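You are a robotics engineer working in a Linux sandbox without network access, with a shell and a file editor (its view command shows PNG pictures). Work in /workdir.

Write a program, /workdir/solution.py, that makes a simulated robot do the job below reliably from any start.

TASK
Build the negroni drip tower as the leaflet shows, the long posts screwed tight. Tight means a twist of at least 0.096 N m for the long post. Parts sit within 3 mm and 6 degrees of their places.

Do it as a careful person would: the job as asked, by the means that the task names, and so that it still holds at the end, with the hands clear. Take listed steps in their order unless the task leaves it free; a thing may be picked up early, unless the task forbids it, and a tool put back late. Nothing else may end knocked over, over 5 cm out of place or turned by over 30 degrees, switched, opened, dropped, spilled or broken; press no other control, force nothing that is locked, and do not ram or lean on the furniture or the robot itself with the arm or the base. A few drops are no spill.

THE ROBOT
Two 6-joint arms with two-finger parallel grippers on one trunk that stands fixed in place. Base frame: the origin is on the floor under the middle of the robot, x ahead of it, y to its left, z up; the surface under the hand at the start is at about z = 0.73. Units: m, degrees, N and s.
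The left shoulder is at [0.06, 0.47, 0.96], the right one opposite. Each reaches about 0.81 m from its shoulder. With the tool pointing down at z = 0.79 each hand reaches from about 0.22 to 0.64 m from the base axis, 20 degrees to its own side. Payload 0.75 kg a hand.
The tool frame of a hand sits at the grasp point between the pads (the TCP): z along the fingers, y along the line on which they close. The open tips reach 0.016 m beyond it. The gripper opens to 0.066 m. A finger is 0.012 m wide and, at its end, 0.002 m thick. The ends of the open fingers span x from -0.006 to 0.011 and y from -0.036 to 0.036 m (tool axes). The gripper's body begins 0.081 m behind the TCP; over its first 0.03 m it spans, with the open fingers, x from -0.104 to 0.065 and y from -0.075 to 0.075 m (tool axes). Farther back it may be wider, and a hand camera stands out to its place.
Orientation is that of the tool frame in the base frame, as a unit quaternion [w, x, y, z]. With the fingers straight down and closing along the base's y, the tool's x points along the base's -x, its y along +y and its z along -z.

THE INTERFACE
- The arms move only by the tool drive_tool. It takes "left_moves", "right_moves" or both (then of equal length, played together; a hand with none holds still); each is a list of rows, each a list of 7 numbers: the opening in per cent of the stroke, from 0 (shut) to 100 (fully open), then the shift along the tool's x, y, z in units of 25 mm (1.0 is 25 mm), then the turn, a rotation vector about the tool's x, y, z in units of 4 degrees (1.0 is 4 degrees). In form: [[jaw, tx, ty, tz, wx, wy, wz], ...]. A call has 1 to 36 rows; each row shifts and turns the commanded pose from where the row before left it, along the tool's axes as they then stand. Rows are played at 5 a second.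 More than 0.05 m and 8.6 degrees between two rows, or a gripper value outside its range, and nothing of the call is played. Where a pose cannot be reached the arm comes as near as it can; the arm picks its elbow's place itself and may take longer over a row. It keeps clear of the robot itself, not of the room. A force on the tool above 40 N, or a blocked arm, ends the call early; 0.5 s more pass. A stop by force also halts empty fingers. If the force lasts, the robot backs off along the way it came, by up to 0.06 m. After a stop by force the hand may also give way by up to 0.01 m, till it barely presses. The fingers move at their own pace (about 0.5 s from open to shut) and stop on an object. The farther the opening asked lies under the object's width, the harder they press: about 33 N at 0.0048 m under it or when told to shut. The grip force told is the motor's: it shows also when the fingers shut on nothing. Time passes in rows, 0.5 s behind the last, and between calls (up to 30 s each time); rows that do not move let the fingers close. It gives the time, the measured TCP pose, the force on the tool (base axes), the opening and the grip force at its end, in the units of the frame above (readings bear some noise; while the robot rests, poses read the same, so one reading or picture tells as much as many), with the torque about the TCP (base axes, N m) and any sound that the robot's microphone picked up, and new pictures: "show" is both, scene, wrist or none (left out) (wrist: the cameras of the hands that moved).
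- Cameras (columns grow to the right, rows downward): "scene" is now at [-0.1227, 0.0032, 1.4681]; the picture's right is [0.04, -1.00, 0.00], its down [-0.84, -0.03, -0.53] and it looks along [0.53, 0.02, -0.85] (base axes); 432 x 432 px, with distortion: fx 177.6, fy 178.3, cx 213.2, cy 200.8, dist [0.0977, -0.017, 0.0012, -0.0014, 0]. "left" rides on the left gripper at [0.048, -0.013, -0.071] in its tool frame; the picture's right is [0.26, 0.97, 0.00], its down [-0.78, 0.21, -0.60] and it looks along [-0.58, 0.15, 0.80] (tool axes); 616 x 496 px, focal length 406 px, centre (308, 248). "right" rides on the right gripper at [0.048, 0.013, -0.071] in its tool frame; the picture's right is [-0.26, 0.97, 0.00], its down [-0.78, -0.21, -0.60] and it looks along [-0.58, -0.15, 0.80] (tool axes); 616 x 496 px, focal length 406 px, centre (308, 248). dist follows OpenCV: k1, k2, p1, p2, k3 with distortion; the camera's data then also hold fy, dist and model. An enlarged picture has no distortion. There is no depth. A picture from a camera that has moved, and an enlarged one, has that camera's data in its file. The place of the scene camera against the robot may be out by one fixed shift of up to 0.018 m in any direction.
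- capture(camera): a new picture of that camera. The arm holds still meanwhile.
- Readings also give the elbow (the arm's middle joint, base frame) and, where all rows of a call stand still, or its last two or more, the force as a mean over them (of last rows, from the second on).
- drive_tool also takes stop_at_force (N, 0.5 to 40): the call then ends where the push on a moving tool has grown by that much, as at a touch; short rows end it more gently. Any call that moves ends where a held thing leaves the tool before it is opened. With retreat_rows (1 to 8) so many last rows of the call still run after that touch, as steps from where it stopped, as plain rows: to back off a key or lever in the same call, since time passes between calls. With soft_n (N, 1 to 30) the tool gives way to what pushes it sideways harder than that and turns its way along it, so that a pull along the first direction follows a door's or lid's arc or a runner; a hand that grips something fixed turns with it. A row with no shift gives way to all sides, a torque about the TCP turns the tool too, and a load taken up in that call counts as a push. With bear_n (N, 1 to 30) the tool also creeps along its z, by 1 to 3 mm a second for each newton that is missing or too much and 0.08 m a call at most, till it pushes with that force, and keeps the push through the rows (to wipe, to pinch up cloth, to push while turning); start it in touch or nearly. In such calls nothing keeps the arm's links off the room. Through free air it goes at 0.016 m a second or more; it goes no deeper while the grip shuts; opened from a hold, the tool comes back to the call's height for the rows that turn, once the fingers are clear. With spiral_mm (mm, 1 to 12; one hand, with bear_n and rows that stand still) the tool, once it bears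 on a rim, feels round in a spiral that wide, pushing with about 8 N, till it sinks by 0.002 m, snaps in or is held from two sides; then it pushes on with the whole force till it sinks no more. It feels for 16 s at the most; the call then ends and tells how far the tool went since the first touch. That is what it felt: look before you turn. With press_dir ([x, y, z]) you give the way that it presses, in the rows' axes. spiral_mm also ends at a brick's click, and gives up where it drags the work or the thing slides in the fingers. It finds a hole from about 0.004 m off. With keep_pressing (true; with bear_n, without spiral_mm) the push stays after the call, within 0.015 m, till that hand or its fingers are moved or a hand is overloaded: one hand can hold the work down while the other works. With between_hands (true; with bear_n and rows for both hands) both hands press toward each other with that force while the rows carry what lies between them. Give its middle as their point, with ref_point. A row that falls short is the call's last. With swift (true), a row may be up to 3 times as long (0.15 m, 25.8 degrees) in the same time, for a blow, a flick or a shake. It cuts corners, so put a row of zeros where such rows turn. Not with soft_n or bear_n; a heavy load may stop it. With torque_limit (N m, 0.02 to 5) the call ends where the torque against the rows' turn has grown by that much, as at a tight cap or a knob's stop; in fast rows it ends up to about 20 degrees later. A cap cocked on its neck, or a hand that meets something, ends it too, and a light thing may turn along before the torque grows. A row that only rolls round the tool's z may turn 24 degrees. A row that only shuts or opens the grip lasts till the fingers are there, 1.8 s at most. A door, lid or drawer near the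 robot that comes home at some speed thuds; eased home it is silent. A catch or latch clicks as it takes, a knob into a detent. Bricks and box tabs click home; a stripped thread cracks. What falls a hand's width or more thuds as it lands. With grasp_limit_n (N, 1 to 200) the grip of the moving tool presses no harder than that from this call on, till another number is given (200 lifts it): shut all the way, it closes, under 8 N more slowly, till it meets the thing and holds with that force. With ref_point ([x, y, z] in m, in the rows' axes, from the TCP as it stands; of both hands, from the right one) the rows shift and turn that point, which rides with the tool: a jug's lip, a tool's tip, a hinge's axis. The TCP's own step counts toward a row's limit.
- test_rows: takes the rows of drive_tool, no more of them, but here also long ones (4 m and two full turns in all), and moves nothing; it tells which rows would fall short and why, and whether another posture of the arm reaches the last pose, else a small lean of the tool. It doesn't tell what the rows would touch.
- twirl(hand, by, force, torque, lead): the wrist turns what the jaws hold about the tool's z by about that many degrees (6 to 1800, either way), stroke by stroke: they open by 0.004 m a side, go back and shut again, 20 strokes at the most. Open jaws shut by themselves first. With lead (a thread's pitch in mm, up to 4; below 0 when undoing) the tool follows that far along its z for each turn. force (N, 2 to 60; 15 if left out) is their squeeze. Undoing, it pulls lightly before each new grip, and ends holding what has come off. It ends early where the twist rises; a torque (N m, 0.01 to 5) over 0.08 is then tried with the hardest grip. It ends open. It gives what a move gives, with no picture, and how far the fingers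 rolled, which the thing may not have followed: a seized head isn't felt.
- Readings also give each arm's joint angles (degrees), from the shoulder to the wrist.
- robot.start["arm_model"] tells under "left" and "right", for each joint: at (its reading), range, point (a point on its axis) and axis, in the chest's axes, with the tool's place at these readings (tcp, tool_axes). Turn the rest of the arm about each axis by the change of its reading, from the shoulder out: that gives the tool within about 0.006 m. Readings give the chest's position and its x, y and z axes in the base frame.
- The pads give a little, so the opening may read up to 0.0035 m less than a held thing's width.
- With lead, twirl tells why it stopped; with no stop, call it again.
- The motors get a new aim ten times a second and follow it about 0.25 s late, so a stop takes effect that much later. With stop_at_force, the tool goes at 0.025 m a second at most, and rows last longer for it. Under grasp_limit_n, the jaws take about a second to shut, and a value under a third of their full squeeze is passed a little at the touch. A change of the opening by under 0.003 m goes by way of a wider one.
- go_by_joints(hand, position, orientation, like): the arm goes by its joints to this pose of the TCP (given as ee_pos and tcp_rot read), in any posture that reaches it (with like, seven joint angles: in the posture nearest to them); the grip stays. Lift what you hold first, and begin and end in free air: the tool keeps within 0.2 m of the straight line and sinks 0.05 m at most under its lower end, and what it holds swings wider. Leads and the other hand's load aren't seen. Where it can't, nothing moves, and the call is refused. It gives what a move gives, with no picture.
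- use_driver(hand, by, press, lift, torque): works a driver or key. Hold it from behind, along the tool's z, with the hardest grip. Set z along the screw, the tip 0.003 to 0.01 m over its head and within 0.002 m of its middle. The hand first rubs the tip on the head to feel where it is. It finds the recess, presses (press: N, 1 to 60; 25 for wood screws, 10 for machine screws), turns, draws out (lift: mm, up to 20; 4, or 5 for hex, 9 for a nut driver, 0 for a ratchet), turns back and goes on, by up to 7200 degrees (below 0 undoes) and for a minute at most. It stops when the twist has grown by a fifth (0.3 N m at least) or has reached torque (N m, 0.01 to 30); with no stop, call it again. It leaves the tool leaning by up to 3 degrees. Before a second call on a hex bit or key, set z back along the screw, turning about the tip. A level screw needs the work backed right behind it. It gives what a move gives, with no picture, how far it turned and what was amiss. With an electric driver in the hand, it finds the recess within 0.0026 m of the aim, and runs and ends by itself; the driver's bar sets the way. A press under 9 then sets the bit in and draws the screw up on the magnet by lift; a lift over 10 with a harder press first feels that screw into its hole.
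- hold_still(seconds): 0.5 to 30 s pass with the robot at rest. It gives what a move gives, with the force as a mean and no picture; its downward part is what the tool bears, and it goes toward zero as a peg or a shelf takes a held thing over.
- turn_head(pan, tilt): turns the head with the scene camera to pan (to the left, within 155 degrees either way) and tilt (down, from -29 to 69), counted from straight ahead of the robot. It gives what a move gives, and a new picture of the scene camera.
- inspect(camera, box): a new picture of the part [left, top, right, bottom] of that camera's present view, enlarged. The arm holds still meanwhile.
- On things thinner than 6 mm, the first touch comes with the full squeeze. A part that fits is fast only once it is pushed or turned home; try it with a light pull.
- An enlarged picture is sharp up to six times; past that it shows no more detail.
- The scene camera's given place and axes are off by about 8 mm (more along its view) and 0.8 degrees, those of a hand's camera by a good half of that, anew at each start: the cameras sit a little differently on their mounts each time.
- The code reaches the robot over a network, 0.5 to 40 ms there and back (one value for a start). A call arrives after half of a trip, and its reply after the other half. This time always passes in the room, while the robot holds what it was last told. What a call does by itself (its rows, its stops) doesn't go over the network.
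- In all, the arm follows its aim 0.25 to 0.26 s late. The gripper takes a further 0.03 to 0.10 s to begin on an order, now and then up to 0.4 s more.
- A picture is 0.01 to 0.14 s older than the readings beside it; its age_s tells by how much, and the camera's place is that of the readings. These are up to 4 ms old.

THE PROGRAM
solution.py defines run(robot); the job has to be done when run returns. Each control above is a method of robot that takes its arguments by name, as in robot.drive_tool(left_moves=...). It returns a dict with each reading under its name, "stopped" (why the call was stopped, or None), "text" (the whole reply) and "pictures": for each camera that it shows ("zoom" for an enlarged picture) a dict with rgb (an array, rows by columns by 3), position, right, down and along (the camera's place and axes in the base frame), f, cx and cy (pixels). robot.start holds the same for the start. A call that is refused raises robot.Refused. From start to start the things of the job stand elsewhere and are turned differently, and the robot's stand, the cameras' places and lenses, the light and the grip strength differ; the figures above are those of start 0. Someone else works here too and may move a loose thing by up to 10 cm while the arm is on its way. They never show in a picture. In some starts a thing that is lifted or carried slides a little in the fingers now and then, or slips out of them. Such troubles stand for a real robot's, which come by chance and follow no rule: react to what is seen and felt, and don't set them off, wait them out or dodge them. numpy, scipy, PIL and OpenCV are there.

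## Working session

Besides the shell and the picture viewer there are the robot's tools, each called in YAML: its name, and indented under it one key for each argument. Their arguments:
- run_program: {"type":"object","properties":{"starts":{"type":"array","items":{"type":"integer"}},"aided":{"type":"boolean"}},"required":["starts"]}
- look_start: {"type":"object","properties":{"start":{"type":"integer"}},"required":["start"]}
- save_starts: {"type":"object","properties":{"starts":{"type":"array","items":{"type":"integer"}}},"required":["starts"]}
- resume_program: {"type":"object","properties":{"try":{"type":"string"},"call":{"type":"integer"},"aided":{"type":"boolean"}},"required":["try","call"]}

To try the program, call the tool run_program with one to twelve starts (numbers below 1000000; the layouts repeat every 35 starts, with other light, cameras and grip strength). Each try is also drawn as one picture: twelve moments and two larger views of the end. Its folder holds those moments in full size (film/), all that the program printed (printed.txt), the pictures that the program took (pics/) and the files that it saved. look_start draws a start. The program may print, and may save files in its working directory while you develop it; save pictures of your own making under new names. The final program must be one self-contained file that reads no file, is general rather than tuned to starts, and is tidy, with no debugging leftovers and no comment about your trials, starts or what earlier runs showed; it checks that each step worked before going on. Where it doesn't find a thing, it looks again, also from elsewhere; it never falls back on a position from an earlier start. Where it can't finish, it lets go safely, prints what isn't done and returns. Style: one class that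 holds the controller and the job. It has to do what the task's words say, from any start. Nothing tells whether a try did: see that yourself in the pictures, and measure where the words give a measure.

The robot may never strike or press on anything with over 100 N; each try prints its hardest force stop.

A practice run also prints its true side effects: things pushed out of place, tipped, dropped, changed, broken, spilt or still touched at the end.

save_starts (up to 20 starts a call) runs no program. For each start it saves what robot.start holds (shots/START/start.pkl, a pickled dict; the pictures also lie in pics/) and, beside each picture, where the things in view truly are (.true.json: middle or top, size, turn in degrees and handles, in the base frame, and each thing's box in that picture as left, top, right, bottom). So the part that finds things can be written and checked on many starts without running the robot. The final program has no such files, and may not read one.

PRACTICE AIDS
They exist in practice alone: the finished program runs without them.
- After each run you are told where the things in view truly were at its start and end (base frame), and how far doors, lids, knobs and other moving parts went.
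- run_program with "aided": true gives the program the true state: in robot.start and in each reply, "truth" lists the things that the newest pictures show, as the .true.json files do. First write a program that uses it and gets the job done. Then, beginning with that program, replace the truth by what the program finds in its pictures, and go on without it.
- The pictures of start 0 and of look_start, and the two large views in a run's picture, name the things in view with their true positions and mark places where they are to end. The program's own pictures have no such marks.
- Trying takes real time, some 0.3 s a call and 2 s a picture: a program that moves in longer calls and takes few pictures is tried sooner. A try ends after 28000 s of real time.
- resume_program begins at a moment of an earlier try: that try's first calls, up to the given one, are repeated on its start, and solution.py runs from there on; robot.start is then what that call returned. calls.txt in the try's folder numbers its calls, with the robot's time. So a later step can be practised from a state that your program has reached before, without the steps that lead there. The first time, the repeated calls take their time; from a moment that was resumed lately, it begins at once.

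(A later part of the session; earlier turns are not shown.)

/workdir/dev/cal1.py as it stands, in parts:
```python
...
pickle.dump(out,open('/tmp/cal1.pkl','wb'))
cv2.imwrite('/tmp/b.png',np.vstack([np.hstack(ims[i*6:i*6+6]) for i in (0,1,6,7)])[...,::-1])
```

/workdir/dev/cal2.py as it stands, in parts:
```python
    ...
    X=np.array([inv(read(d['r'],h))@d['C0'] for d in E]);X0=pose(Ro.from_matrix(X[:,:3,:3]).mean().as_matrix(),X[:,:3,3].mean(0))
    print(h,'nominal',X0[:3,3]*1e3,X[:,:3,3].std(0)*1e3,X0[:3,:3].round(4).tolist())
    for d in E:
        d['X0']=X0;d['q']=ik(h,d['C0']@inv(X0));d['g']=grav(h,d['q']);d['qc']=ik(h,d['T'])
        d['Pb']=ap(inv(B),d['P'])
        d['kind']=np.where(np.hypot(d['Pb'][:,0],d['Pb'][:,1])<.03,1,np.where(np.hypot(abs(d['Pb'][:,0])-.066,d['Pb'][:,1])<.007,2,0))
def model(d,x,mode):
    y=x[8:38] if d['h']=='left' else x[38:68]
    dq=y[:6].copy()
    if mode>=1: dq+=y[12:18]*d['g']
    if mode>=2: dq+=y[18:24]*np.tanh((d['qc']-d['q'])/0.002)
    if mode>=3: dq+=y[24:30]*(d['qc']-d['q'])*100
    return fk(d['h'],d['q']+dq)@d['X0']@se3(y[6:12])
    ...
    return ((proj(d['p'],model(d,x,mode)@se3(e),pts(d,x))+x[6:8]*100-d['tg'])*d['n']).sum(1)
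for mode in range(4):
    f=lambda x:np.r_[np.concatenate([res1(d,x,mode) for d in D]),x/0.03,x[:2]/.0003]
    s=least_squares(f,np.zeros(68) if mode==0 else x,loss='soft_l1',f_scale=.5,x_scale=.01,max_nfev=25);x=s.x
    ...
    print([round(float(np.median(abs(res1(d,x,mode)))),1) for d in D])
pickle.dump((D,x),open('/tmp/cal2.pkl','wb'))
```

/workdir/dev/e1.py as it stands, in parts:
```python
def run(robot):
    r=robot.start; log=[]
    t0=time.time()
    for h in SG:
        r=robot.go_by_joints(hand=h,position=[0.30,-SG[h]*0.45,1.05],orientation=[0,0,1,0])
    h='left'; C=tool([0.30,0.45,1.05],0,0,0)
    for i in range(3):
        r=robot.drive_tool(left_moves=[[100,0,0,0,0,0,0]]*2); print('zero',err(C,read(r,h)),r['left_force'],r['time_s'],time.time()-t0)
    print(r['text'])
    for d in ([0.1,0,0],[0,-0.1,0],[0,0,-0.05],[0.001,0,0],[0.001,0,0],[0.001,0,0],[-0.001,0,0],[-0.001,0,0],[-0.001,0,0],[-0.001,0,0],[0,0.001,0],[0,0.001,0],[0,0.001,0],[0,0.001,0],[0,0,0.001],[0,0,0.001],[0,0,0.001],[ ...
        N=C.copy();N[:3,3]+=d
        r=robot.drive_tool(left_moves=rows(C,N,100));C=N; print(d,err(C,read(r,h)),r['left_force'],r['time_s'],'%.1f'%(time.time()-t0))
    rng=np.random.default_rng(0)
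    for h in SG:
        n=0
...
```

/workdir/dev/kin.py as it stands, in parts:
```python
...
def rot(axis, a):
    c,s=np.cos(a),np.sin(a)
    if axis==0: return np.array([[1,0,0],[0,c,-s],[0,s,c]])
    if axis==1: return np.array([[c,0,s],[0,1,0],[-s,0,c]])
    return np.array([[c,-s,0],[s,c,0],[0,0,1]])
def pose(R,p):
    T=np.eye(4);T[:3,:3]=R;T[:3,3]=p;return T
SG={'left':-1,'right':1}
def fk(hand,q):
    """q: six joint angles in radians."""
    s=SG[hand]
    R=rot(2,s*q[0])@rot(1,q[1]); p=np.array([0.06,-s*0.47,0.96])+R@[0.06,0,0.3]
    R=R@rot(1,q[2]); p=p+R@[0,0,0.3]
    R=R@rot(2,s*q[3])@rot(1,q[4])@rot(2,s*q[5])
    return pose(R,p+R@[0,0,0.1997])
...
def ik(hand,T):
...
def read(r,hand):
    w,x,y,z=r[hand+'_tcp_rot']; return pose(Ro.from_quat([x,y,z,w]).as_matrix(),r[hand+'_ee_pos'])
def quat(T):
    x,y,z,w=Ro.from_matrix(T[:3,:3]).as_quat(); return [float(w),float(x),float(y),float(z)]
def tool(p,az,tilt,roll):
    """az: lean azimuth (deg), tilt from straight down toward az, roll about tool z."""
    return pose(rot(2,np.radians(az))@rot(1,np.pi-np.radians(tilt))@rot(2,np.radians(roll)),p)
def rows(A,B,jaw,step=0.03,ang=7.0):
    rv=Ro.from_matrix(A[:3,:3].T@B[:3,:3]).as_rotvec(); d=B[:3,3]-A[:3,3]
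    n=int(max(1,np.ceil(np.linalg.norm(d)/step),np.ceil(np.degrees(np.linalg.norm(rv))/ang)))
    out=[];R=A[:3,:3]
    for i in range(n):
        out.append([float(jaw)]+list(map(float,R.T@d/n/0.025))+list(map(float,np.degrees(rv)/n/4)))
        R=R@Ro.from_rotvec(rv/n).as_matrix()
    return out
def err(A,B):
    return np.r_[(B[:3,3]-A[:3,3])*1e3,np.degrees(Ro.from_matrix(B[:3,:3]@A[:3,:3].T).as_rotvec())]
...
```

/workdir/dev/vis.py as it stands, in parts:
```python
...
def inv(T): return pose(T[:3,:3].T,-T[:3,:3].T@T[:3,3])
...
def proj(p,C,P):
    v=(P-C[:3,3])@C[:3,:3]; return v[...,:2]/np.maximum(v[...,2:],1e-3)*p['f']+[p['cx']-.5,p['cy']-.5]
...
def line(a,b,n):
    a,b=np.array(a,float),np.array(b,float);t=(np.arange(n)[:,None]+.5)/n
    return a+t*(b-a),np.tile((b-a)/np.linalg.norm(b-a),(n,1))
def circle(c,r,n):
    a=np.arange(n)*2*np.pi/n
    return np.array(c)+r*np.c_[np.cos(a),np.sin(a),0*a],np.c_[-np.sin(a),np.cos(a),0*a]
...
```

```bash
cd /workdir/dev; python3 - <<'EOF'
s=open('cal2.py').read()
s=s.replace("d['X0']=X0;d['q']=ik(h,d['C0']@inv(X0));","X0[:3,3]=[.04805,.0127*SG[h],-.071];d['X0']=X0;d['q']=ik(h,pose(d['C0'][:3,:3]@X0[:3,:3].T,d['r'][h+'_ee_pos']));")
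s=s.replace("/tmp/cal2.pkl","/tmp/cal2b.pkl").replace("x[:2]/.0003","x[:2]/.0003,x[6:8]/1e-5").replace("in range(4):","in range(3):")
open('cal2b.py','w').write(s)
EOF
python3 cal2b.py | grep -v '^\['
```

```text
left nominal [ 48.11 -13.07 -71.11] [0.87 0.69 0.24] [[0.2573, -0.7756, -0.5765], [0.9663, 0.2064, 0.1536], [-0.0001, -0.5966, 0.8026]]
right nominal [ 47.73  13.02 -69.01] [0.54 0.51 0.2 ] [[-0.2552, -0.7757, -0.5773], [0.9669, -0.2054, -0.1515], [-0.0011, -0.5968, 0.8024]]
mode 0 med 0.2855133239221378 base [ 1.74 -2.46 -4.95 -0.04 -0.04 -0.88] [ 0. -0.]
 off [ 1.27  0.05  0.11 -2.65 -0.38  0.21] cam [ 0.13  0.07 -0.22] [1.71 2.32 5.18] 
  flex [ 0.  0. -0. -0.  0. -0.] fric [ 0. -0. -0.  0. -0. -0.] [-0. -0.  0. -0. -0. -0.]
 off [-1.28 -0.06 -0.39  2.52  2.78 -1.25] cam [-0.23  0.6  -0.64] [-1.08  3.14  2.9 ] 
  flex [0. 0. 0. 0. 0. 0.] fric [0. 0. 0. 0. 0. 0.] [0. 0. 0. 0. 0. 0.]
mode 1 med 0.26875965708888244 base [ 1.94 -2.8  -5.45 -0.04 -0.05 -0.87] [ 0. -0.]
 off [ 1.31  0.17  0.15 -2.66 -0.41  0.22] cam [ 0.14  0.08 -0.22] [1.61 2.8  4.55] 
  flex [-0.   -0.   -0.02 -0.35 -0.2   0.  ] fric [ 0. -0. -0. -0. -0.  0.] [ 0.  0.  0.  0.  0. -0.]
 off [-1.27 -0.18 -0.1   2.51  2.72 -1.23] cam [-0.19  0.64 -0.6 ] [-1.33  3.47  2.71] 
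  flex [ 0.    0.01 -0.05 -0.22 -0.05  0.  ] fric [0. 0. 0. 0. 0. 0.] [0. 0. 0. 0. 0. 0.]
mode 2 med 0.26083277602910326 base [ 1.97 -2.87 -5.36 -0.04 -0.04 -0.88] [ 0. -0.]
 off [ 1.31  0.15  0.15 -2.66 -0.4   0.22] cam [ 0.14  0.07 -0.23] [1.68 2.78 4.58] 
  flex [-0.   -0.   -0.01 -0.33 -0.17  0.  ] fric [ 0.01  0.01  0.    0.    0.01 -0.  ] [ 0.  0.  0.  0.  0. -0.]
 off [-1.27 -0.2   0.12  2.52  2.73 -1.24] cam [-0.17  0.64 -0.6 ] [-1.36  3.51  2.69] 
  flex [ 0.    0.01 -0.12 -0.09  0.12  0.  ] fric [ 0.01 -0.02 -0.    0.02  0.02  0.04] [0. 0. 0. 0. 0. 0.]
```

```bash
cd /workdir/dev; cat > cal4.py <<'EOF'
exec(open('cal2b.py').read().split('def model')[0].replace("print(h,'nominal'","(h,'nominal'"))
def fk2(hand,q,L):
    s=SG[hand]
    R=rot(2,s*q[0])@rot(1,q[1]); p=np.array([0.06,-s*0.47,0.96])+R@[0.06,L[2],0.3+L[0]]
    R=R@rot(1,q[2]); p=p+R@[0,0,0.3+L[1]]
    R=R@rot(2,s*q[3])@rot(1,q[4])@rot(2,s*q[5])
    return pose(R,p+R@[0,0,0.1997])
G={'off':(0,6),'cam':(6,12),'flex':(12,18),'fric':(18,24),'bt':(24,27),'br':(27,29),'len':(29,32),'gain':(32,38),'f':(38,39),'tw':(39,42)}
N=42
def model(d,x):
    y=x[8:8+N] if d['h']=='left' else x[8+N:]
    dq=y[:6]+y[12:18]*d['g']+y[18:24]*np.tanh((d['qc']-d['q'])/0.002)+y[32:38]*(d['q']-np.radians([45,10,90,0,60,0]))
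    o=np.array([0.06,-SG[d['h']]*0.47,0.96]);R=Ro.from_rotvec([y[27],y[28],0]).as_matrix()
    return pose(R,o-R@o+y[24:27])@fk2(d['h'],d['q']+dq,y[29:32])@d['X0']@se3(y[6:12]),y[38]
def pts(d,x):
    P=d['Pb'].copy();k=d['kind']
    P[k==1,:2]*=1+x[3]/.0285
    c=np.c_[np.sign(P[k==2,0])*.066,np.zeros((k==2).sum())]
    P[k==2,:2]=c*(1+x[4]/.066)+(P[k==2,:2]-c)*(1+x[5]/.0055)
    P[k==0,:2]+=np.sign(P[k==0,:2])*x[6]
    return ap(B@se3([0,0,x[2],0,0,0]),P)
def res1(d,x):
    C,f=model(d,x)
    return ((proj(dict(d['p'],f=d['p']['f']*(1+f)),C,pts(d,x))-d['tg'])*d['n']).sum(1)[::2]
for use in (['bt'],['bt','br'],['len'],['bt','len'],['bt','f'],['bt','gain'],['bt','flex'],['bt','fric'],['bt','br','len','gain','flex','fric','f']):
    m=np.zeros(N,bool)
    for u in use+['off','cam']: m[G[u][0]:G[u][1]]=1
    m=np.r_[[0,0,1,1,1,1,1,0],m,m].astype(bool)
    def ex(z): x=np.zeros(len(m));x[m]=z;return x
    f=lambda z:np.r_[np.concatenate([res1(d,ex(z)) for d in D]),z/0.03]
    s=least_squares(f,np.zeros(m.sum()),loss='soft_l1',f_scale=.5,x_scale=.01,max_nfev=14);x=ex(s.x)
    print(use,'med %.3f cost %.0f'%(np.median(abs(s.fun)),s.cost),x[:7]*1e3)
    for y in(x[8:8+N],x[8+N:]):
        print('   ',' '.join(u+str((np.r_[np.degrees(y[6:9]),y[9:12]*1e3] if u=='cam' else y[G[u][0]:G[u][1]]*(1e3 if u in('bt','len','f') else 57.3))) for u in ['off','cam']+use))
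EOF
time python3 cal4.py
```

```text
['bt'] med 0.279 cost 677 [ 0.    0.    8.06 -0.06 -0.12 -0.9  -0.05]
    off[ 0.55  0.21  0.12 -2.66 -0.44  0.23] cam[ 0.15  0.08 -0.23  1.6   2.3   5.39] bt[-2.18 -3.41  1.63]
    off[-0.49 -0.01 -0.36  2.51  2.75 -1.24] cam[-0.22  0.61 -0.63 -1.18  3.04  3.07] bt[10.24 -3.54  0.9 ]
['bt', 'br'] med 0.250 cost 647 [ 0.    0.    7.35 -0.05 -0.09 -0.9  -0.05]
    off[ 0.58  0.33  0.1  -2.65 -0.45  0.23] cam[ 0.19  0.08 -0.23  1.61  2.51  5.38] bt[-2.87 -3.35  0.43] br[ 0.   -0.29]
    off[-0.47  0.3  -0.4   2.49  2.72 -1.23] cam[-0.14  0.63 -0.61 -1.3   3.67  3.01] bt[10.42 -4.27 -0.47] br[ 0.36 -0.1 ]
['len'] med 0.321 cost 743 [ 0.    0.   -1.57 -0.01  0.02 -0.86  0.12]
    off[ 0.94 -0.01  0.13 -2.67 -0.39  0.19] cam[ 0.14  0.06 -0.2   1.81  2.18  5.23] len[ 0.07  0.25 -0.24]
    off[-1.29  0.05 -0.58  2.53  2.88 -1.27] cam[-0.2   0.59 -0.66 -1.08  3.3   2.93] len[ 1.13  1.66 -0.61]
['bt', 'len'] med 0.277 cost 667 [ 0.    0.    8.1  -0.02 -0.04 -0.89  0.07]
    off[ 0.53  0.15  0.15 -2.68 -0.45  0.22] cam[ 0.15  0.08 -0.22  1.6   2.13  5.47] bt[-2.43 -2.84  1.67] len[ 0.17  0.37 -0.58]
    off[-0.51  0.04 -0.39  2.5   2.78 -1.24] cam[-0.24  0.62 -0.62 -1.21  2.75  3.22] bt[ 9.3  -4.91  1.95] len[0.39 1.23 0.38]
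['bt', 'f'] med 0.279 cost 676 [ 0.    0.    8.05 -0.06 -0.12 -0.9  -0.04]
    off[ 0.55  0.21  0.12 -2.66 -0.45  0.22] cam[ 0.16  0.08 -0.22  1.6   2.3   5.64] bt[-2.19 -3.42  1.64] f[-0.96]
    off[-0.49 -0.01 -0.36  2.51  2.74 -1.24] cam[-0.22  0.61 -0.63 -1.2   3.03  3.15] bt[10.23 -3.53  0.92] f[-0.22]
['bt', 'gain'] med 0.277 cost 660 [ 0.    0.    8.22 -0.03 -0.07 -0.87  0.01]
    off[ 0.55  0.28  0.04 -2.66 -0.48  0.23] cam[ 0.15  0.09 -0.22  1.55  2.31  5.31] bt[-2.74 -2.93  1.69] gain[-0.06 -0.04  0.02  0.06 -0.   -0.  ]
    off[-0.5  -0.49  0.06  2.51  2.77 -1.22] cam[-0.19  0.62 -0.61 -1.17  3.19  3.1 ] bt[11.44 -2.5   0.11] gain[0.23 0.27 0.06 0.02 0.01 0.04]
['bt', 'flex'] med 0.306 cost 715 [ 0.    0.    8.05 -0.08 -0.18 -0.9  -0.08]
    off[ 0.55  0.12  0.14 -2.66 -0.39  0.22] cam[ 0.17  0.07 -0.23  1.65  2.69  4.99] bt[-2.03 -3.48  0.55] flex[ 0.    0.   -0.01 -0.1  -0.1  -0.  ]
    off[-0.47 -0.22  0.06  2.5   2.45 -1.06] cam[-0.17  0.82 -0.7  -1.95  2.2   4.28] bt[10.79 -3.27  3.44] flex[ 0.    0.02 -0.02 -0.21  0.37 -0.  ]
['bt', 'fric'] med 0.268 cost 665 [ 0.    0.    8.17 -0.06 -0.14 -0.9  -0.05]
    off[ 0.54  0.22  0.12 -2.66 -0.43  0.22] cam[ 0.15  0.06 -0.23  1.72  2.36  5.27] bt[-2.19 -3.47  1.48] fric[0.01 0.   0.   0.01 0.01 0.  ]
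    off[-0.5  -0.02 -0.39  2.52  2.77 -1.25] cam[-0.2   0.62 -0.62 -1.24  3.29  2.82] bt[10.21 -3.43  0.29] fric[ 0.   -0.01  0.    0.02  0.    0.03]
['bt', 'br', 'len', 'gain', 'flex', 'fric', 'f'] med 0.299 cost 725 [ 0.    0.    6.61 -0.05 -0.14 -0.94 -0.13]
    off[ 0.6   0.04  0.03 -2.66 -0.39  0.2 ] cam[ 0.14  0.03 -0.24  1.81  2.62  5.3 ] bt[-1.72 -3.7   0.16] br[ 0.09 -0.15] len[-0.88 -0.08 -0.27] gain[-0.02 -0.01  0.03  0.03 -0.01  0.02] flex[-0.    0.01  0.02 -0.01 -0.14  0.  ] fric[ 0.02  0.   -0.    0.   -0.01  0.  ] f[-1.57]
    off[-0.39 -0.03  0.1   2.44  2.14 -1.02] cam[ 0.04  0.78 -0.69 -1.76  2.24  5.19] bt[ 9.49 -7.41  4.7 ] br[ 0.51 -0.1 ] len[2.39 3.2  0.63] gain[-0.17 -0.22 -0.28  0.03 -0.22  0.01] flex[0.   0.03 0.1  0.04 0.25 0.  ] fric[-0.01  0.01  0.    0.01  0.04 -0.04] f[4.33]
real	0m44.858s
user	0m57.129s
sys	0m0.124s
```

```bash
cd /workdir
cat > dev/e2.py <<'EOF'
def strip(r): return {k:v for k,v in r.items() if k not in('pictures','text','arm_model')}
def run(robot):
    r=robot.start; log=[]
    for h in SG:
        r=robot.go_by_joints(hand=h,position=[0.30,-SG[h]*0.45,1.05],orientation=[0,0,1,0])
    for k,(p,tilt) in enumerate((([0.32,0.07,0.95],0),([0.36,0.06,1.05],20),([0.30,0.35,0.90],0))):
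        C={};Q={}
        for h in SG:
            s=SG[h];P=np.array(p)*[1,-s,1]
            if k<2: P[1]+=-s*0.04;P[0]+=0.04
            az=np.degrees(np.arctan2(P[1]+s*0.47,P[0]-0.06))
            C[h]=tool(P,az,tilt,0);Q[h]=ik(h,C[h])
            r=robot.go_by_joints(hand=h,position=list(P),orientation=quat(C[h]))
        seq=list(np.arange(1,9)*.25)+[2,2]+list(2-np.arange(1,15)*.25)+[-1.5,-1.5]+list(-1.5+np.arange(1,11)*.25)+[-1,-1,-1,1,1,1,0.5,0.5,0.5]
        for a in seq:
            N={h:fk(h,Q[h]+np.radians(a)*np.array([.5,1,-1,1,1,1])) for h in SG}
            R={h:rows(C[h],N[h],100,step=.05,ang=8.5) for h in SG}
            r=robot.drive_tool(left_moves=R['left'],right_moves=R['right']);C=N
            log.append((k,a,dict(C),strip(r)))
    pickle.dump(log,open('log.pkl','wb'))
EOF
cat dev/kin.py dev/e2.py > solution.py
```

```text
(no output)
```

run_program:
  starts: [0,5]

```text
start 0: the program ran to its end; ended at 111 s after 143 calls; force stops 0; side effects: none; picture: runs/005_start0/film.png
truly, at the start (base frame, m): tower base middle [0.473, 0.101, 0.743], turned -85.0 degrees; short post middle [0.631, 0.309, 0.801], turned -54.0 degrees; short post middle [0.666, 0.26, 0.801], turned -54.0 degrees; finial middle [0.61, -0.011, 0.743], turned -127.0 degrees; dark shelf middle [0.347, 0.346, 0.749], turned -74.0 degrees; pale shelf middle [0.443, 0.374, 0.749], turned -74.0 degrees; flask middle [0.365, -0.161, 0.763], turned -113.0 degrees; copper funnel middle [0.337, 0.087, 0.746], turned 45.0 degrees; infusion chamber middle [0.458, -0.154, 0.758], turned -106.0 degrees; peel basket middle [0.343, -0.08, 0.748], turned 8.0 degrees; drip spreader middle [0.593, 0.09, 0.738], turned -141.0 degrees; drip valve middle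 [0.317, -0.379, 0.751], turned 86.0 degrees; reservoir middle [0.61, 0.1, 0.775], turned -167.0 degrees; reservoir lid middle [0.469, -0.413, 0.743], turned 72.0 degrees; long post middle [0.562, 0.406, 0.815], turned 126.0 degrees; long post middle [0.597, 0.358, 0.815], turned 126.0 degrees
truly, at the end (base frame, m): tower base middle [0.473, 0.101, 0.743], turned -85.0 degrees; short post middle [0.631, 0.309, 0.801], turned -54.0 degrees; short post middle [0.666, 0.26, 0.801], turned -54.0 degrees; finial middle [0.61, -0.011, 0.743], turned -127.0 degrees; dark shelf middle [0.347, 0.346, 0.749], turned -74.0 degrees; pale shelf middle [0.443, 0.374, 0.749], turned -74.0 degrees; flask middle [0.365, -0.161, 0.763], turned -113.0 degrees; copper funnel middle [0.337, 0.087, 0.746], turned 45.0 degrees; infusion chamber middle [0.458, -0.154, 0.758], turned -106.0 degrees; peel basket middle [0.343, -0.08, 0.748], turned 8.0 degrees; drip spreader middle [0.593, 0.09, 0.738], turned -141.0 degrees; drip valve middle [0.317, -0.379, 0.751], turned 86.0 degrees; reservoir middle [0.61, 0.1, 0.775], turned -167.0 degrees; reservoir lid middle [0.469, -0.413, 0.743], turned 72.0 degrees; long post middle [0.562, 0.406, 0.815], turned 126.0 degrees; long post middle [0.597, 0.358, 0.815], turned 126.0 degrees

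start 5: the program ran to its end; ended at 114 s after 143 calls; force stops 0; side effects: none; picture: runs/005_start5/film.png
truly, at the start (base frame, m): tower base middle [0.475, 0.049, 0.743], turned -89.0 degrees; short post middle [0.668, 0.222, 0.801], turned -85.0 degrees; short post middle [0.673, 0.162, 0.801], turned -85.0 degrees; dark shelf middle [0.407, 0.344, 0.749], turned -84.0 degrees; pale shelf middle [0.506, 0.355, 0.749], turned -84.0 degrees; flask middle [0.339, -0.041, 0.763], turned -59.0 degrees; copper funnel middle [0.527, -0.089, 0.746], turned 136.0 degrees; infusion chamber middle [0.295, -0.344, 0.758], turned 83.0 degrees; peel basket middle [0.298, -0.133, 0.748], turned -106.0 degrees; drip spreader middle [0.6, -0.405, 0.737], turned 174.0 degrees; drip valve middle [0.423, -0.255, 0.751], turned 74.0 degrees; reservoir middle [0.415, -0.137, 0.76], turned 88.0 degrees; reservoir lid middle [0.444, -0.419, 0.743], turned 163.0 degrees; long post middle [0.658, 0.341, 0.815], turned 95.0 degrees; long post middle [0.663, 0.281, 0.815], turned 95.0 degrees; shelf rest middle [0.457, 0.35, 0.737], turned -84.0 degrees
truly, at the end (base frame, m): tower base middle [0.475, 0.049, 0.743], turned -89.0 degrees; short post middle [0.668, 0.222, 0.801], turned -85.0 degrees; short post middle [0.673, 0.162, 0.801], turned -85.0 degrees; dark shelf middle [0.407, 0.344, 0.749], turned -84.0 degrees; pale shelf middle [0.506, 0.355, 0.749], turned -84.0 degrees; flask middle [0.339, -0.041, 0.763], turned -59.0 degrees; copper funnel middle [0.527, -0.089, 0.746], turned 136.0 degrees; infusion chamber middle [0.295, -0.344, 0.758], turned 83.0 degrees; peel basket middle [0.298, -0.133, 0.748], turned -106.0 degrees;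 drip spreader middle [0.6, -0.405, 0.737], turned 174.0 degrees; drip valve middle [0.423, -0.255, 0.751], turned 74.0 degrees; reservoir middle [0.415, -0.137, 0.76], turned 88.0 degrees; reservoir lid middle [0.444, -0.419, 0.743], turned 163.0 degrees; long post middle [0.658, 0.341, 0.815], turned 95.0 degrees; long post middle [0.663, 0.281, 0.815], turned 95.0 degrees; valve block middle [0.43, -0.33, 0.744], turned -90.0 degrees
```

```bash
cd /workdir; ls runs; python3 -c "import matplotlib; print(matplotlib.__version__)"; python3 -c "import numba" ; python3 -c "import sklearn"; python3 -c "import torch"; which gcc
```

```text
002_start1
003_start0
004_start0
005_start0
005_start5Traceback (most recent call last):
  File "<string>", line 1, in <module>
    import matplotlib; print(matplotlib.__version__)
    ^^^^^^^^^^^^^^^^^
ModuleNotFoundError: No module named 'matplotlib'
Traceback (most recent call last):
  File "<string>", line 1, in <module>
    import numba
ModuleNotFoundError: No module named 'numba'
Traceback (most recent call last):
  File "<string>", line 1, in <module>
    import sklearn
ModuleNotFoundError: No module named 'sklearn'
Traceback (most recent call last):
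  File "<string>", line 1, in <module>
    import torch
ModuleNotFoundError: No module named 'torch'
which: no gcc in (/usr/local/sbin:/usr/local/bin:/usr/sbin:/usr/bin:/sbin:/bin)
```

```bash
cd /workdir/dev; cat > plot.py <<'EOF'
import cv2,numpy as np
COL=[(200,0,0),(0,140,0),(0,0,220),(200,120,0),(160,0,160),(0,150,150)]
def plot(series,w=320,h=240,title=''):
    im=np.full((h,w,3),255,np.uint8);X=np.concatenate([s[0] for s in series]);Y=np.concatenate([s[1] for s in series])
    x0,x1,y0,y1=X.min(),X.max()+1e-9,Y.min(),Y.max()+1e-9
    f=lambda x,y:(int(40+(x-x0)/(x1-x0)*(w-50)),int(h-18-(y-y0)/(y1-y0)*(h-36)))
    if y0<0<y1: cv2.line(im,f(x0,0),f(x1,0),(200,200,200))
    for k,(x,y) in enumerate(series):
        P=[f(a,b) for a,b in zip(x,y)]
        for a,b in zip(P,P[1:]): cv2.line(im,a,b,COL[k%6],1,cv2.LINE_AA)
        for a in P: cv2.circle(im,a,1,COL[k%6],-1)
    for t,p in(('%.2f'%y1,(0,22)),('%.2f'%y0,(0,h-18)),('%.2f'%x0,(40,h-3)),('%.2f'%x1,(w-45,h-3)),(title,(60,12))): cv2.putText(im,t,p,0,.4,(0,0,0),1,cv2.LINE_AA)
    return im
def grid(ims,n,path='/tmp/b.png'):
    h=max(i.shape[0] for i in ims);w=max(i.shape[1] for i in ims);W=np.zeros((h*((len(ims)+n-1)//n),w*n,3),np.uint8)
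    for k,i in enumerate(ims): W[(k//n)*h:(k//n)*h+i.shape[0],(k%n)*w:(k%n)*w+i.shape[1]]=i
    cv2.imwrite(path,W[...,::-1])
EOF
cat > fr1.py <<'EOF'
from vis import *
from plot import *
ims=[]
for k in range(3):
  for j in range(6):
    S=[]
    for st in(0,5):
        L=[l for l in pickle.load(open(f'../runs/005_start{st}/log.pkl','rb')) if l[0]==k]
        for h in SG:
            qc=np.array([ik(h,l[2][h]) for l in L]);q=np.array([ik(h,read(l[3],h)) for l in L])
            S.append((np.arange(len(L)),np.degrees(q-qc)[:,j]))
    S.append((np.arange(len(L)),np.degrees(qc-qc[0])[:,j]*.3))
    ims.append(plot(S,title=f'pose{k} j{j} q-cmd'))
grid(ims,6)
EOF
python3 fr1.py
```

```text
(no output)
```

View /tmp/b.png

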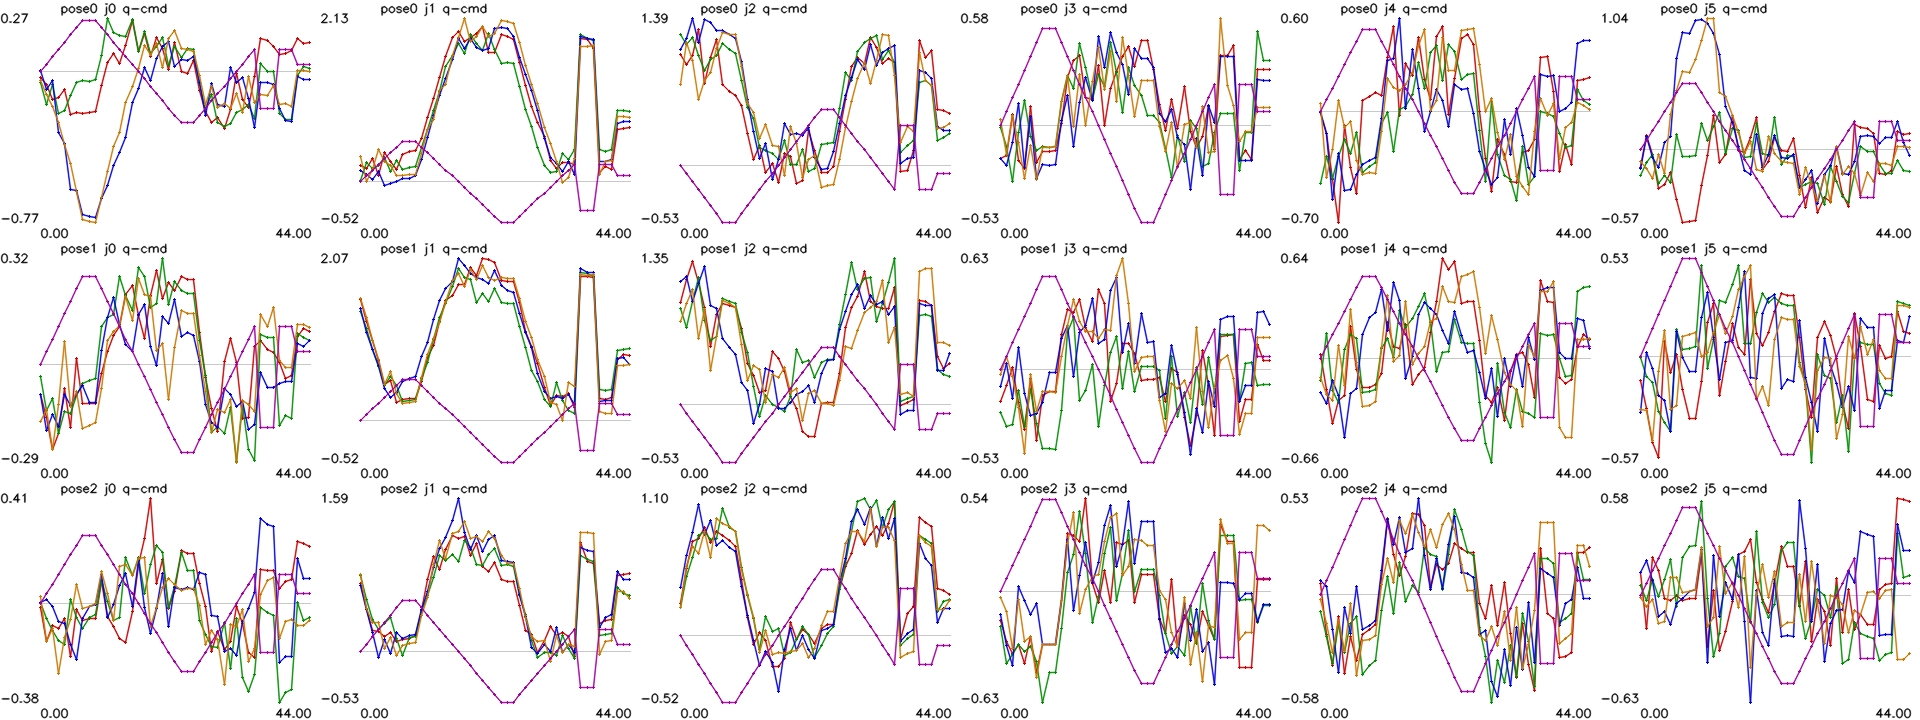

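```bash
cd /workdir/dev; cat > fr2.py <<'EOF'
from vis import *
L=[l for l in pickle.load(open(f'../runs/005_start0/log.pkl','rb')) if l[0]==2]
h='left'
q0=ik(h,L[0][2][h])
for l in L:
    qc=ik(h,l[2][h]);q=ik(h,read(l[3],h))
    print('%5.2f'%l[1],np.degrees(q-q0),np.degrees(q-qc),err(l[2][h],read(l[3],h))[:3],l[3]['left_force'],l[3]['time_s'])
EOF
python3 fr2.py
```

```text
 0.25 [-0.02  0.71  0.26 -0.16  0.06  0.14] [-0.02  0.71  0.26 -0.16  0.06  0.14] [-2.12  1.68 -4.42] [4.0, -1.3, 0.5] 78.7
 0.50 [-0.02  0.68  0.29 -0.03  0.03  0.06] [-0.15  0.43  0.54 -0.28 -0.22 -0.19] [-2.14  2.77 -4.34] [-0.7, 2.1, -1.5] 79.5
 0.75 [0.16 0.72 0.25 0.15 0.12 0.73] [-0.09  0.22  0.75 -0.35 -0.38  0.23] [-2.65  2.96 -4.26] [-2.1, 1.4, -1.6] 80.2
 1.00 [0.28 0.96 0.03 0.45 0.63 0.9 ] [-0.09  0.21  0.78 -0.3  -0.12  0.15] [-3.66  3.35 -4.29] [-4.5, 3.7, -2.1] 80.9
 1.25 [ 0.44  1.15 -0.14  0.59  0.57  0.99] [-0.06  0.15  0.86 -0.41 -0.43 -0.01] [-3.06  3.25 -4.41] [-5.0, 3.3, -1.3] 81.6
 1.50 [ 0.42  1.45 -0.5   0.99  1.02  1.22] [-0.2   0.2   0.75 -0.26 -0.23 -0.03] [-2.96  3.45 -4.13] [-4.7, 2.4, -1.4] 82.3
 1.75 [ 0.73  1.6  -0.67  1.04  1.14  1.5 ] [-0.02  0.1   0.83 -0.46 -0.36 -0.  ] [-3.05  3.26 -4.06] [-4.8, 3.5, -1.4] 83.0
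 2.00 [ 0.81  1.87 -0.95  1.45  1.54  1.72] [-0.07  0.12  0.8  -0.3  -0.21 -0.03] [-3.43  3.17 -3.99] [-5.4, 3.0, -1.3] 83.8
 2.00 [ 0.82  1.89 -0.99  1.45  1.56  1.73] [-0.06  0.14  0.76 -0.3  -0.19 -0.02] [-3.33  3.07 -3.89] [-4.8, 2.8, -2.0] 84.5
 2.00 [ 0.82  1.91 -1.04  1.45  1.59  1.73] [-0.06  0.16  0.71 -0.3  -0.16 -0.02] [-3.13  2.97 -3.79] [-4.9, 2.8, -0.9] 85.2
 1.75 [ 0.84  1.92 -1.05  1.45  1.59  1.75] [ 0.09  0.42  0.45 -0.05  0.09  0.25] [-3.35  1.46 -3.86] [-0.4, 0.9, 0.6] 85.9
 1.50 [ 0.58  2.   -1.11  1.58  1.66  0.95] [-0.05  0.75  0.14  0.33  0.41 -0.3 ] [-3.16  0.75 -4.03] [1.0, -1.3, -0.8] 86.6
 1.25 [ 0.41  1.99 -1.07  1.32  1.22  1.03] [-0.09  0.99 -0.07  0.32  0.22  0.03] [-1.46  0.15 -4.31] [5.7, -3.8, 0.2] 87.4
 1.00 [ 0.24  1.6  -0.73  1.04  0.85  0.43] [-0.14  0.85  0.02  0.29  0.1  -0.32] [-1.36  0.45 -4.09] [6.5, -4.1, -1.2] 88.1
 0.75 [ 0.1   1.56 -0.54  1.04  0.71  0.29] [-0.15  1.06 -0.04  0.54  0.21 -0.21] [-1.85 -0.04 -4.76] [6.2, -2.8, -0.5] 88.8
 0.50 [ 0.09  1.45 -0.49  0.3   0.69  0.21] [-0.03  1.2  -0.24  0.05  0.44 -0.04] [-1.14  0.57 -4.54] [6.1, -3.2, -0.7] 89.5
 0.25 [ 0.15  1.17 -0.25 -0.06  0.43  0.25] [ 0.15  1.17 -0.25 -0.06  0.43  0.25] [-1.32  0.08 -4.42] [6.7, -3.6, -0.1] 90.3
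 0.00 [ 0.13  0.94  0.07 -0.13  0.12  0.01] [ 0.25  1.19 -0.18  0.12  0.37  0.26] [-2.  -0.7 -4.8] [6.1, -3.5, -1.9] 91.1
-0.25 [ 0.16  0.49  0.61 -0.56 -0.46 -0.16] [ 0.41  0.99  0.11 -0.06  0.04  0.34] [-2.47 -0.68 -5.08] [6.1, -2.9, 0.0] 91.8
-0.50 [-0.3   0.37  0.72 -0.47 -0.59 -0.67] [ 0.08  1.12 -0.03  0.28  0.16  0.08] [-1.94 -0.35 -5.06] [5.2, -3.6, -0.1] 92.5
-0.75 [-0.33 -0.12  1.05 -0.73 -0.86 -1.02] [ 0.17  0.88  0.05  0.27  0.14 -0.02] [-2.3  -0.62 -4.34] [6.6, -4.1, -0.1] 93.2
-1.00 [-0.64 -0.42  1.26 -0.96 -1.08 -1.35] [-0.02  0.83  0.01  0.29  0.17 -0.1 ] [-1.75  0.02 -3.92] [6.3, -3.5, -0.1] 93.9
-1.25 [-0.7  -0.58  1.44 -1.56 -1.22 -1.43] [ 0.05  0.92 -0.06 -0.06  0.28  0.07] [-1.4   0.66 -4.01] [6.4, -3.2, -0.7] 94.7
-1.50 [-0.67 -1.01  1.81 -1.65 -1.5  -1.45] [0.2  0.74 0.06 0.1  0.25 0.3 ] [-2.35 -0.2  -3.69] [5.7, -3.3, -0.2] 95.4
-1.50 [-0.68 -1.02  1.84 -1.65 -1.52 -1.57] [0.19 0.73 0.09 0.1  0.23 0.18] [-2.45 -0.1  -3.79] [3.9, -2.2, -0.2] 96.1
-1.50 [-0.68 -1.02  1.84 -1.65 -1.52 -1.57] [0.19 0.73 0.09 0.1  0.23 0.18] [-2.45 -0.1  -3.79] [4.8, -2.4, 2.0] 96.8
-1.25 [-0.67 -1.03  1.87 -1.65 -1.54 -1.56] [ 0.08  0.47  0.37 -0.15 -0.04 -0.06] [-2.4   1.26 -3.81] [1.2, -0.8, 0.0] 97.5
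-1.00 [-0.64 -1.03  1.8  -1.49 -1.38 -1.04] [-0.01  0.22  0.55 -0.24 -0.13  0.21] [-2.65  2.12 -3.42] [-3.4, 0.5, -0.7] 98.3
-0.75 [-0.69 -0.83  1.65 -0.93 -0.95 -1.27] [-0.19  0.17  0.65  0.07  0.05 -0.27] [-3.8   2.58 -3.64] [-6.2, 2.2, -2.4] 99.1
-0.50 [-0.48 -0.76  1.58 -1.06 -0.92 -0.77] [-0.11 -0.01  0.83 -0.31 -0.17 -0.02] [-3.64  3.35 -3.56] [-5.4, 2.2, -1.4] 99.8
-0.25 [-0.43 -0.39  1.23 -0.63 -0.43 -0.6 ] [-0.18  0.11  0.73 -0.13  0.07 -0.1 ] [-3.97  3.32 -3.68] [-5.2, 3.0, -1.8] 100.5
 0.00 [-0.27  0.01  1.06 -0.44 -0.46 -0.55] [-0.15  0.26  0.81 -0.19 -0.21 -0.3 ] [-3.7  3.2 -4.7] [-4.8, 3.0, -1.0] 101.2
 0.25 [-0.01  0.17  0.87 -0.29 -0.45  0.1 ] [-0.01  0.17  0.87 -0.29 -0.45  0.1 ] [-3.32  2.68 -4.52] [-5.6, 2.7, -1.6] 101.9
 0.50 [0.05 0.45 0.54 0.14 0.09 0.03] [-0.08  0.2   0.79 -0.11 -0.16 -0.22] [-3.94  2.77 -4.34] [-5.1, 2.5, -1.3] 102.7
 0.75 [0.06 0.65 0.4  0.31 0.12 0.54] [-0.19  0.15  0.9  -0.19 -0.38  0.04] [-3.45  3.36 -4.56] [-4.9, 3.1, -1.0] 103.4
 1.00 [0.17 0.7  0.32 0.48 0.23 0.55] [-0.21 -0.05  1.07 -0.27 -0.52 -0.2 ] [-3.66  3.85 -4.39] [-5.0, 2.6, -1.4] 104.1
-1.00 [-0.5  -0.12  1.22 -0.87 -1.   -1.36] [ 0.13  1.13 -0.03  0.38  0.25 -0.11] [-2.45 -0.68 -5.12] [5.4, -3.6, -0.6] 104.9
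-1.00 [-0.5  -0.31  1.43 -0.96 -1.35 -1.42] [ 0.13  0.94  0.18  0.29 -0.1  -0.17] [-2.25 -0.48 -5.12] [6.0, -3.5, -0.4] 105.6
-1.00 [-0.5  -0.34  1.48 -0.96 -1.38 -1.42] [ 0.13  0.91  0.23  0.29 -0.13 -0.17] [-2.45 -0.38 -5.22] [5.7, -3.6, 0.0] 106.3
 1.00 [0.43 1.04 0.19 0.32 0.41 0.79] [ 0.06  0.29  0.94 -0.43 -0.34  0.04] [-4.16  3.25 -5.39] [-5.4, 3.6, -1.4] 107.1
 1.00 [0.46 1.07 0.16 0.32 0.41 0.82] [ 0.09  0.32  0.91 -0.43 -0.34  0.07] [-4.06  3.05 -5.39] [-4.9, 2.3, -1.2] 107.8
 1.00 [0.47 1.08 0.12 0.32 0.44 0.83] [ 0.09  0.33  0.87 -0.43 -0.31  0.08] [-3.96  2.95 -5.29] [-4.9, 2.6, -2.0] 108.5
 0.50 [0.36 1.03 0.13 0.32 0.48 0.83] [0.24 0.78 0.38 0.07 0.23 0.58] [-4.24  0.67 -5.24] [-1.1, 0.2, -1.2] 109.2
 0.50 [0.36 1.05 0.11 0.32 0.48 0.82] [0.23 0.8  0.36 0.07 0.23 0.57] [-4.14  0.67 -5.24] [-1.3, 0.3, -1.3] 109.9
 0.50 [0.35 1.05 0.08 0.32 0.5  0.82] [0.22 0.8  0.33 0.07 0.25 0.57] [-4.04  0.67 -5.14] [-1.5, 0.4, -1.2] 110.7
```

```bash
cd /workdir; cat > dev/e3.py <<'EOF'
def se3(x): return pose(Ro.from_rotvec(x[:3]).as_matrix(),x[3:6])
def inv(T): return pose(T[:3,:3].T,-T[:3,:3].T@T[:3,3])
def mount(h):
    s=SG[h]; return pose(rot(2,-s*np.radians(14.85))@np.array([[0,-.8024,-.5968],[1,0,0],[0,-.5968,.8024]]).astype(float) if 0 else rot(2,s*np.radians(14.85))@np.array([[0,-.8024,-.5968],[1,0,0],[0,-.5968,.8024]]),[.04805,.0127*s,-.071])
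CAL={'left':([1.27,.05,.11,-2.65,-.38,.21],[.13,.07,-.22,1.71,2.32,5.18]),'right':([-1.28,-.06,-.39,2.52,2.78,-1.25],[-.23,.6,-.64,-1.08,3.14,2.9])}
def run(robot):
    r=robot.start; log=[]; truth=list(r['truth'])+[dict(name='finial',centre=[.343,.152,.743],size=[.018,.018,.026])]
    for h in SG:
        r=robot.go_by_joints(hand=h,position=[0.30,-SG[h]*0.45,1.05],orientation=[0,0,1,0])
    r=robot.turn_head(pan=0,tilt=45)
    rng=np.random.default_rng(1)
    jobs=[]
    for t in truth:
        if t['name']=='tower base': 
            t=dict(t,name='base hole',centre=[.467,.167,.756],size=[.02,.02,.02])
        if 'shelf' in t['name']: t=dict(t,size=[.1,.1,.1])
        for el in (18,45,80): jobs.append((t,el))
    jobs+=[(dict(name='leaf',centre=[.72,y,z],size=[.09]*3),30) for y in(-.10,-.2,-.3) for z in(.79,.87)]
    seen=set()
    for t,el in jobs:
        if (t['name'],el) in seen and t['name']!='leaf': continue
        seen.add((t['name'],el))
        c=np.array(t['centre']);best=None
        for h in SG:
            X=mount(h)@se3(np.r_[np.radians(CAL[h][1][:3]),np.array(CAL[h][1][3:])/1e3])
            for k in range(1500):
                az=rng.uniform(0,6.28) if t['name']!='leaf' else np.pi+rng.uniform(-.3,.3);e=np.radians(el+rng.uniform(-4,4));d=rng.uniform(.17,.45)
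                u=np.array([np.cos(az)*np.cos(e),np.sin(az)*np.cos(e),np.sin(e)])
                z=-u;x=np.cross(z,[0,0,1]);x/=np.linalg.norm(x)
                C=pose(np.c_[x,np.cross(z,x),z]@rot(2,rng.choice([0,np.pi])+rng.uniform(-.6,.6)),c+d*u);T=C@inv(X)
                q=ik(h,T)
                if q is None or q[2]<.5 or abs(q[3])>1.3 or abs(q[5])>2.8 or q[2]>2.6 or abs(q[4])<.3: continue
                pts=np.array([[x,y,z] for x in(-.11,.07) for y in(-.08,.08) for z in(-.08,-.15)]+[[0,.04,.02],[0,-.04,.02]])@T[:3,:3].T+T[:3,3]
                lim=np.where(pts[:,0]>.62,1.02,np.where((pts[:,0]>.48)&(pts[:,1]>.2),.92,.82))
                if np.any(pts[:,2]<lim): continue
                blocked=any(o is not t and np.linalg.norm(np.array(o['centre'])-c)>.01 and 0<(np.array(o['centre'])-c)@u and np.linalg.norm(np.cross(np.array(o['centre'])-c,u))<.05 for o in truth)
                cost=d+blocked*.3
                if best is None or cost<best[0]: best=(cost,h,q-np.radians(CAL[h][0]),X)
        if best is None: print('none',t['name'],el);continue
        _,h,q,X=best;T=fk(h,q);U=T.copy();U[2,3]=max(T[2,3],1.0)
        o='left' if h=='right' else 'right'
        try:
            if abs(r[o+'_ee_pos'][1])<.4: r=robot.go_by_joints(hand=o,position=[0.30,-SG[o]*0.45,1.05],orientation=[0,0,1,0],like=[5,-21,0,114,0,88,5])
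            if ik(h,U) is None: U=T
            r=robot.go_by_joints(hand=h,position=list(U[:3,3]),orientation=quat(U),like=list(np.insert(np.degrees(q),2,0)))
            r=robot.drive_tool(**{h+'_moves':rows(U,T,100)+[[100,0,0,0,0,0,0]]*2})
            C=fk(h,ik(h,read(r,h))+np.radians(CAL[h][0]))@X
            v=(c-C[:3,3])@C[:3,:3];uv=v[:2]/v[2]*405.5+[308,248];w=max(52,max(t['size'])*.75*405.5/v[2]*1.24)
            if t['name']=='leaf': w=max(w,80)
            box=[int(max(0,uv[0]-w)),int(max(0,uv[1]-w/1.24)),int(min(616,uv[0]+w)),int(min(496,uv[1]+w/1.24))]
            r=robot.inspect(camera=h,box=box);log.append((t,el,h,r,box))
            r=robot.drive_tool(**{h+'_moves':rows(T,U,100)})
        except robot.Refused as e: print('refused',t['name'],el,str(e)[:80])
    pickle.dump(log,open('log.pkl','wb'))
EOF
cat dev/kin.py dev/e3.py > solution.py; python3 -c "
exec(open('solution.py').read()); np.set_printoptions(precision=4); print(mount('left'),mount('right'))"
```

```text
[[ 0.2563 -0.7756 -0.5769  0.0481]
 [ 0.9666  0.2056  0.153  -0.0127]
 [ 0.     -0.5968  0.8024 -0.071 ]
 [ 0.      0.      0.      1.    ]] [[-0.2563 -0.7756 -0.5769  0.0481]
 [ 0.9666 -0.2056 -0.153   0.0127]
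 [ 0.     -0.5968  0.8024 -0.071 ]
 [ 0.      0.      0.      1.    ]]
```

run_program:
  starts: [0]
  aided: true

```text
start 0: the program ran to its end; ended at 308 s after 209 calls; force stops 0; side effects: none; picture: runs/006_start0/film.png
truly, at the start (base frame, m): tower base middle [0.473, 0.101, 0.743], turned -85.0 degrees; short post middle [0.631, 0.309, 0.801], turned -54.0 degrees; short post middle [0.666, 0.26, 0.801], turned -54.0 degrees; finial middle [0.61, -0.011, 0.743], turned -127.0 degrees; dark shelf middle [0.347, 0.346, 0.749], turned -74.0 degrees; pale shelf middle [0.443, 0.374, 0.749], turned -74.0 degrees; flask middle [0.365, -0.161, 0.763], turned -113.0 degrees; copper funnel middle [0.337, 0.087, 0.746], turned 45.0 degrees; infusion chamber middle [0.458, -0.154, 0.758], turned -106.0 degrees; peel basket middle [0.343, -0.08, 0.748], turned 8.0 degrees; drip spreader middle [0.593, 0.09, 0.738], turned -141.0 degrees; drip valve middle [0.317, -0.379, 0.751], turned 86.0 degrees; reservoir middle [0.61, 0.1, 0.775], turned -167.0 degrees; reservoir lid middle [0.469, -0.413, 0.743], turned 72.0 degrees; long post middle [0.562, 0.406, 0.815], turned 126.0 degrees; long post middle [0.597, 0.358, 0.815], turned 126.0 degrees
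truly, at the end (base frame, m): tower base middle [0.473, 0.101, 0.743], turned -85.0 degrees; short post middle [0.631, 0.309, 0.801], turned -54.0 degrees; finial middle [0.343, 0.152, 0.743], turned 14.0 degrees; short post middle [0.666, 0.26, 0.801], turned -54.0 degrees; dark shelf middle [0.347, 0.346, 0.749], turned -74.0 degrees; pale shelf middle [0.443, 0.374, 0.749], turned -74.0 degrees; flask middle [0.365, -0.161, 0.763], turned -113.0 degrees; copper funnel middle [0.337, 0.087, 0.746], turned 45.0 degrees; infusion chamber middle [0.458, -0.154, 0.758], turned -106.0 degrees; peel basket middle [0.343, -0.08, 0.748], turned 8.0 degrees; drip spreader middle [0.593, 0.09, 0.738], turned -141.0 degrees; drip valve middle [0.317, -0.379, 0.751], turned 86.0 degrees; reservoir middle [0.61, 0.1, 0.775], turned -167.0 degrees; reservoir lid middle [0.469, -0.413, 0.743], turned 72.0 degrees; long post middle [0.562, 0.406, 0.815], turned 126.0 degrees; long post middle [0.597, 0.358, 0.815], turned 126.0 degrees
```

```bash
cd /workdir/dev; cat ../runs/006_start0/printed.txt; cat > show3.py <<'EOF'
from vis import *
from plot import *
L=pickle.load(open('../runs/006_start0/log.pkl','rb'))
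ims=[]
for i,(t,el,h,r,box) in enumerate(L):
    p=r['pictures']['zoom'];im=p['rgb']
    if p['down'][2]>0: im=im[::-1,::-1]
    im=np.ascontiguousarray((255*(im/255.)**.7).astype(np.uint8))
    if t['name']!='leaf': im=cv2.resize(im[:,60:-60],(330,330),interpolation=cv2.INTER_AREA)
    cv2.putText(im,f"{i} {t['name']} {el}",(3,14),0,.5,(255,255,0));ims.append(im)
print(len(L),L[0][3]['pictures']['zoom']['rgb'].shape,L[0][3]['text'],L[0][3].keys(),L[0][4],{k:v for k,v in L[0][3]['pictures']['zoom'].items() if k!='rgb'})
n=sum(l[0]['name']!='leaf' for l in L)
grid(ims[:24],6,'/tmp/a.png');grid(ims[24:n],6,'/tmp/b.png');grid(ims[n:],3,'/tmp/c.png')
EOF
python3 show3.py
```

```text
48 (496, 616, 3) 5.90 times; it has an f, cx and cy of its own dict_keys(['stopped', 'text', '5.90 times; it has an f, cx and cy of its own', 'truth', 'pictures']) [253, 207, 357, 291] {'position': array([0.17, 0.1 , 0.87]), 'right': array([-0.35,  0.91, -0.21]), 'down': array([0.3 , 0.32, 0.9 ]), 'along': array([ 0.89,  0.25, -0.39]), 'f': 2394.2, 'cx': 325.7, 'cy': 242.1, 'age_s': 0.017}
```

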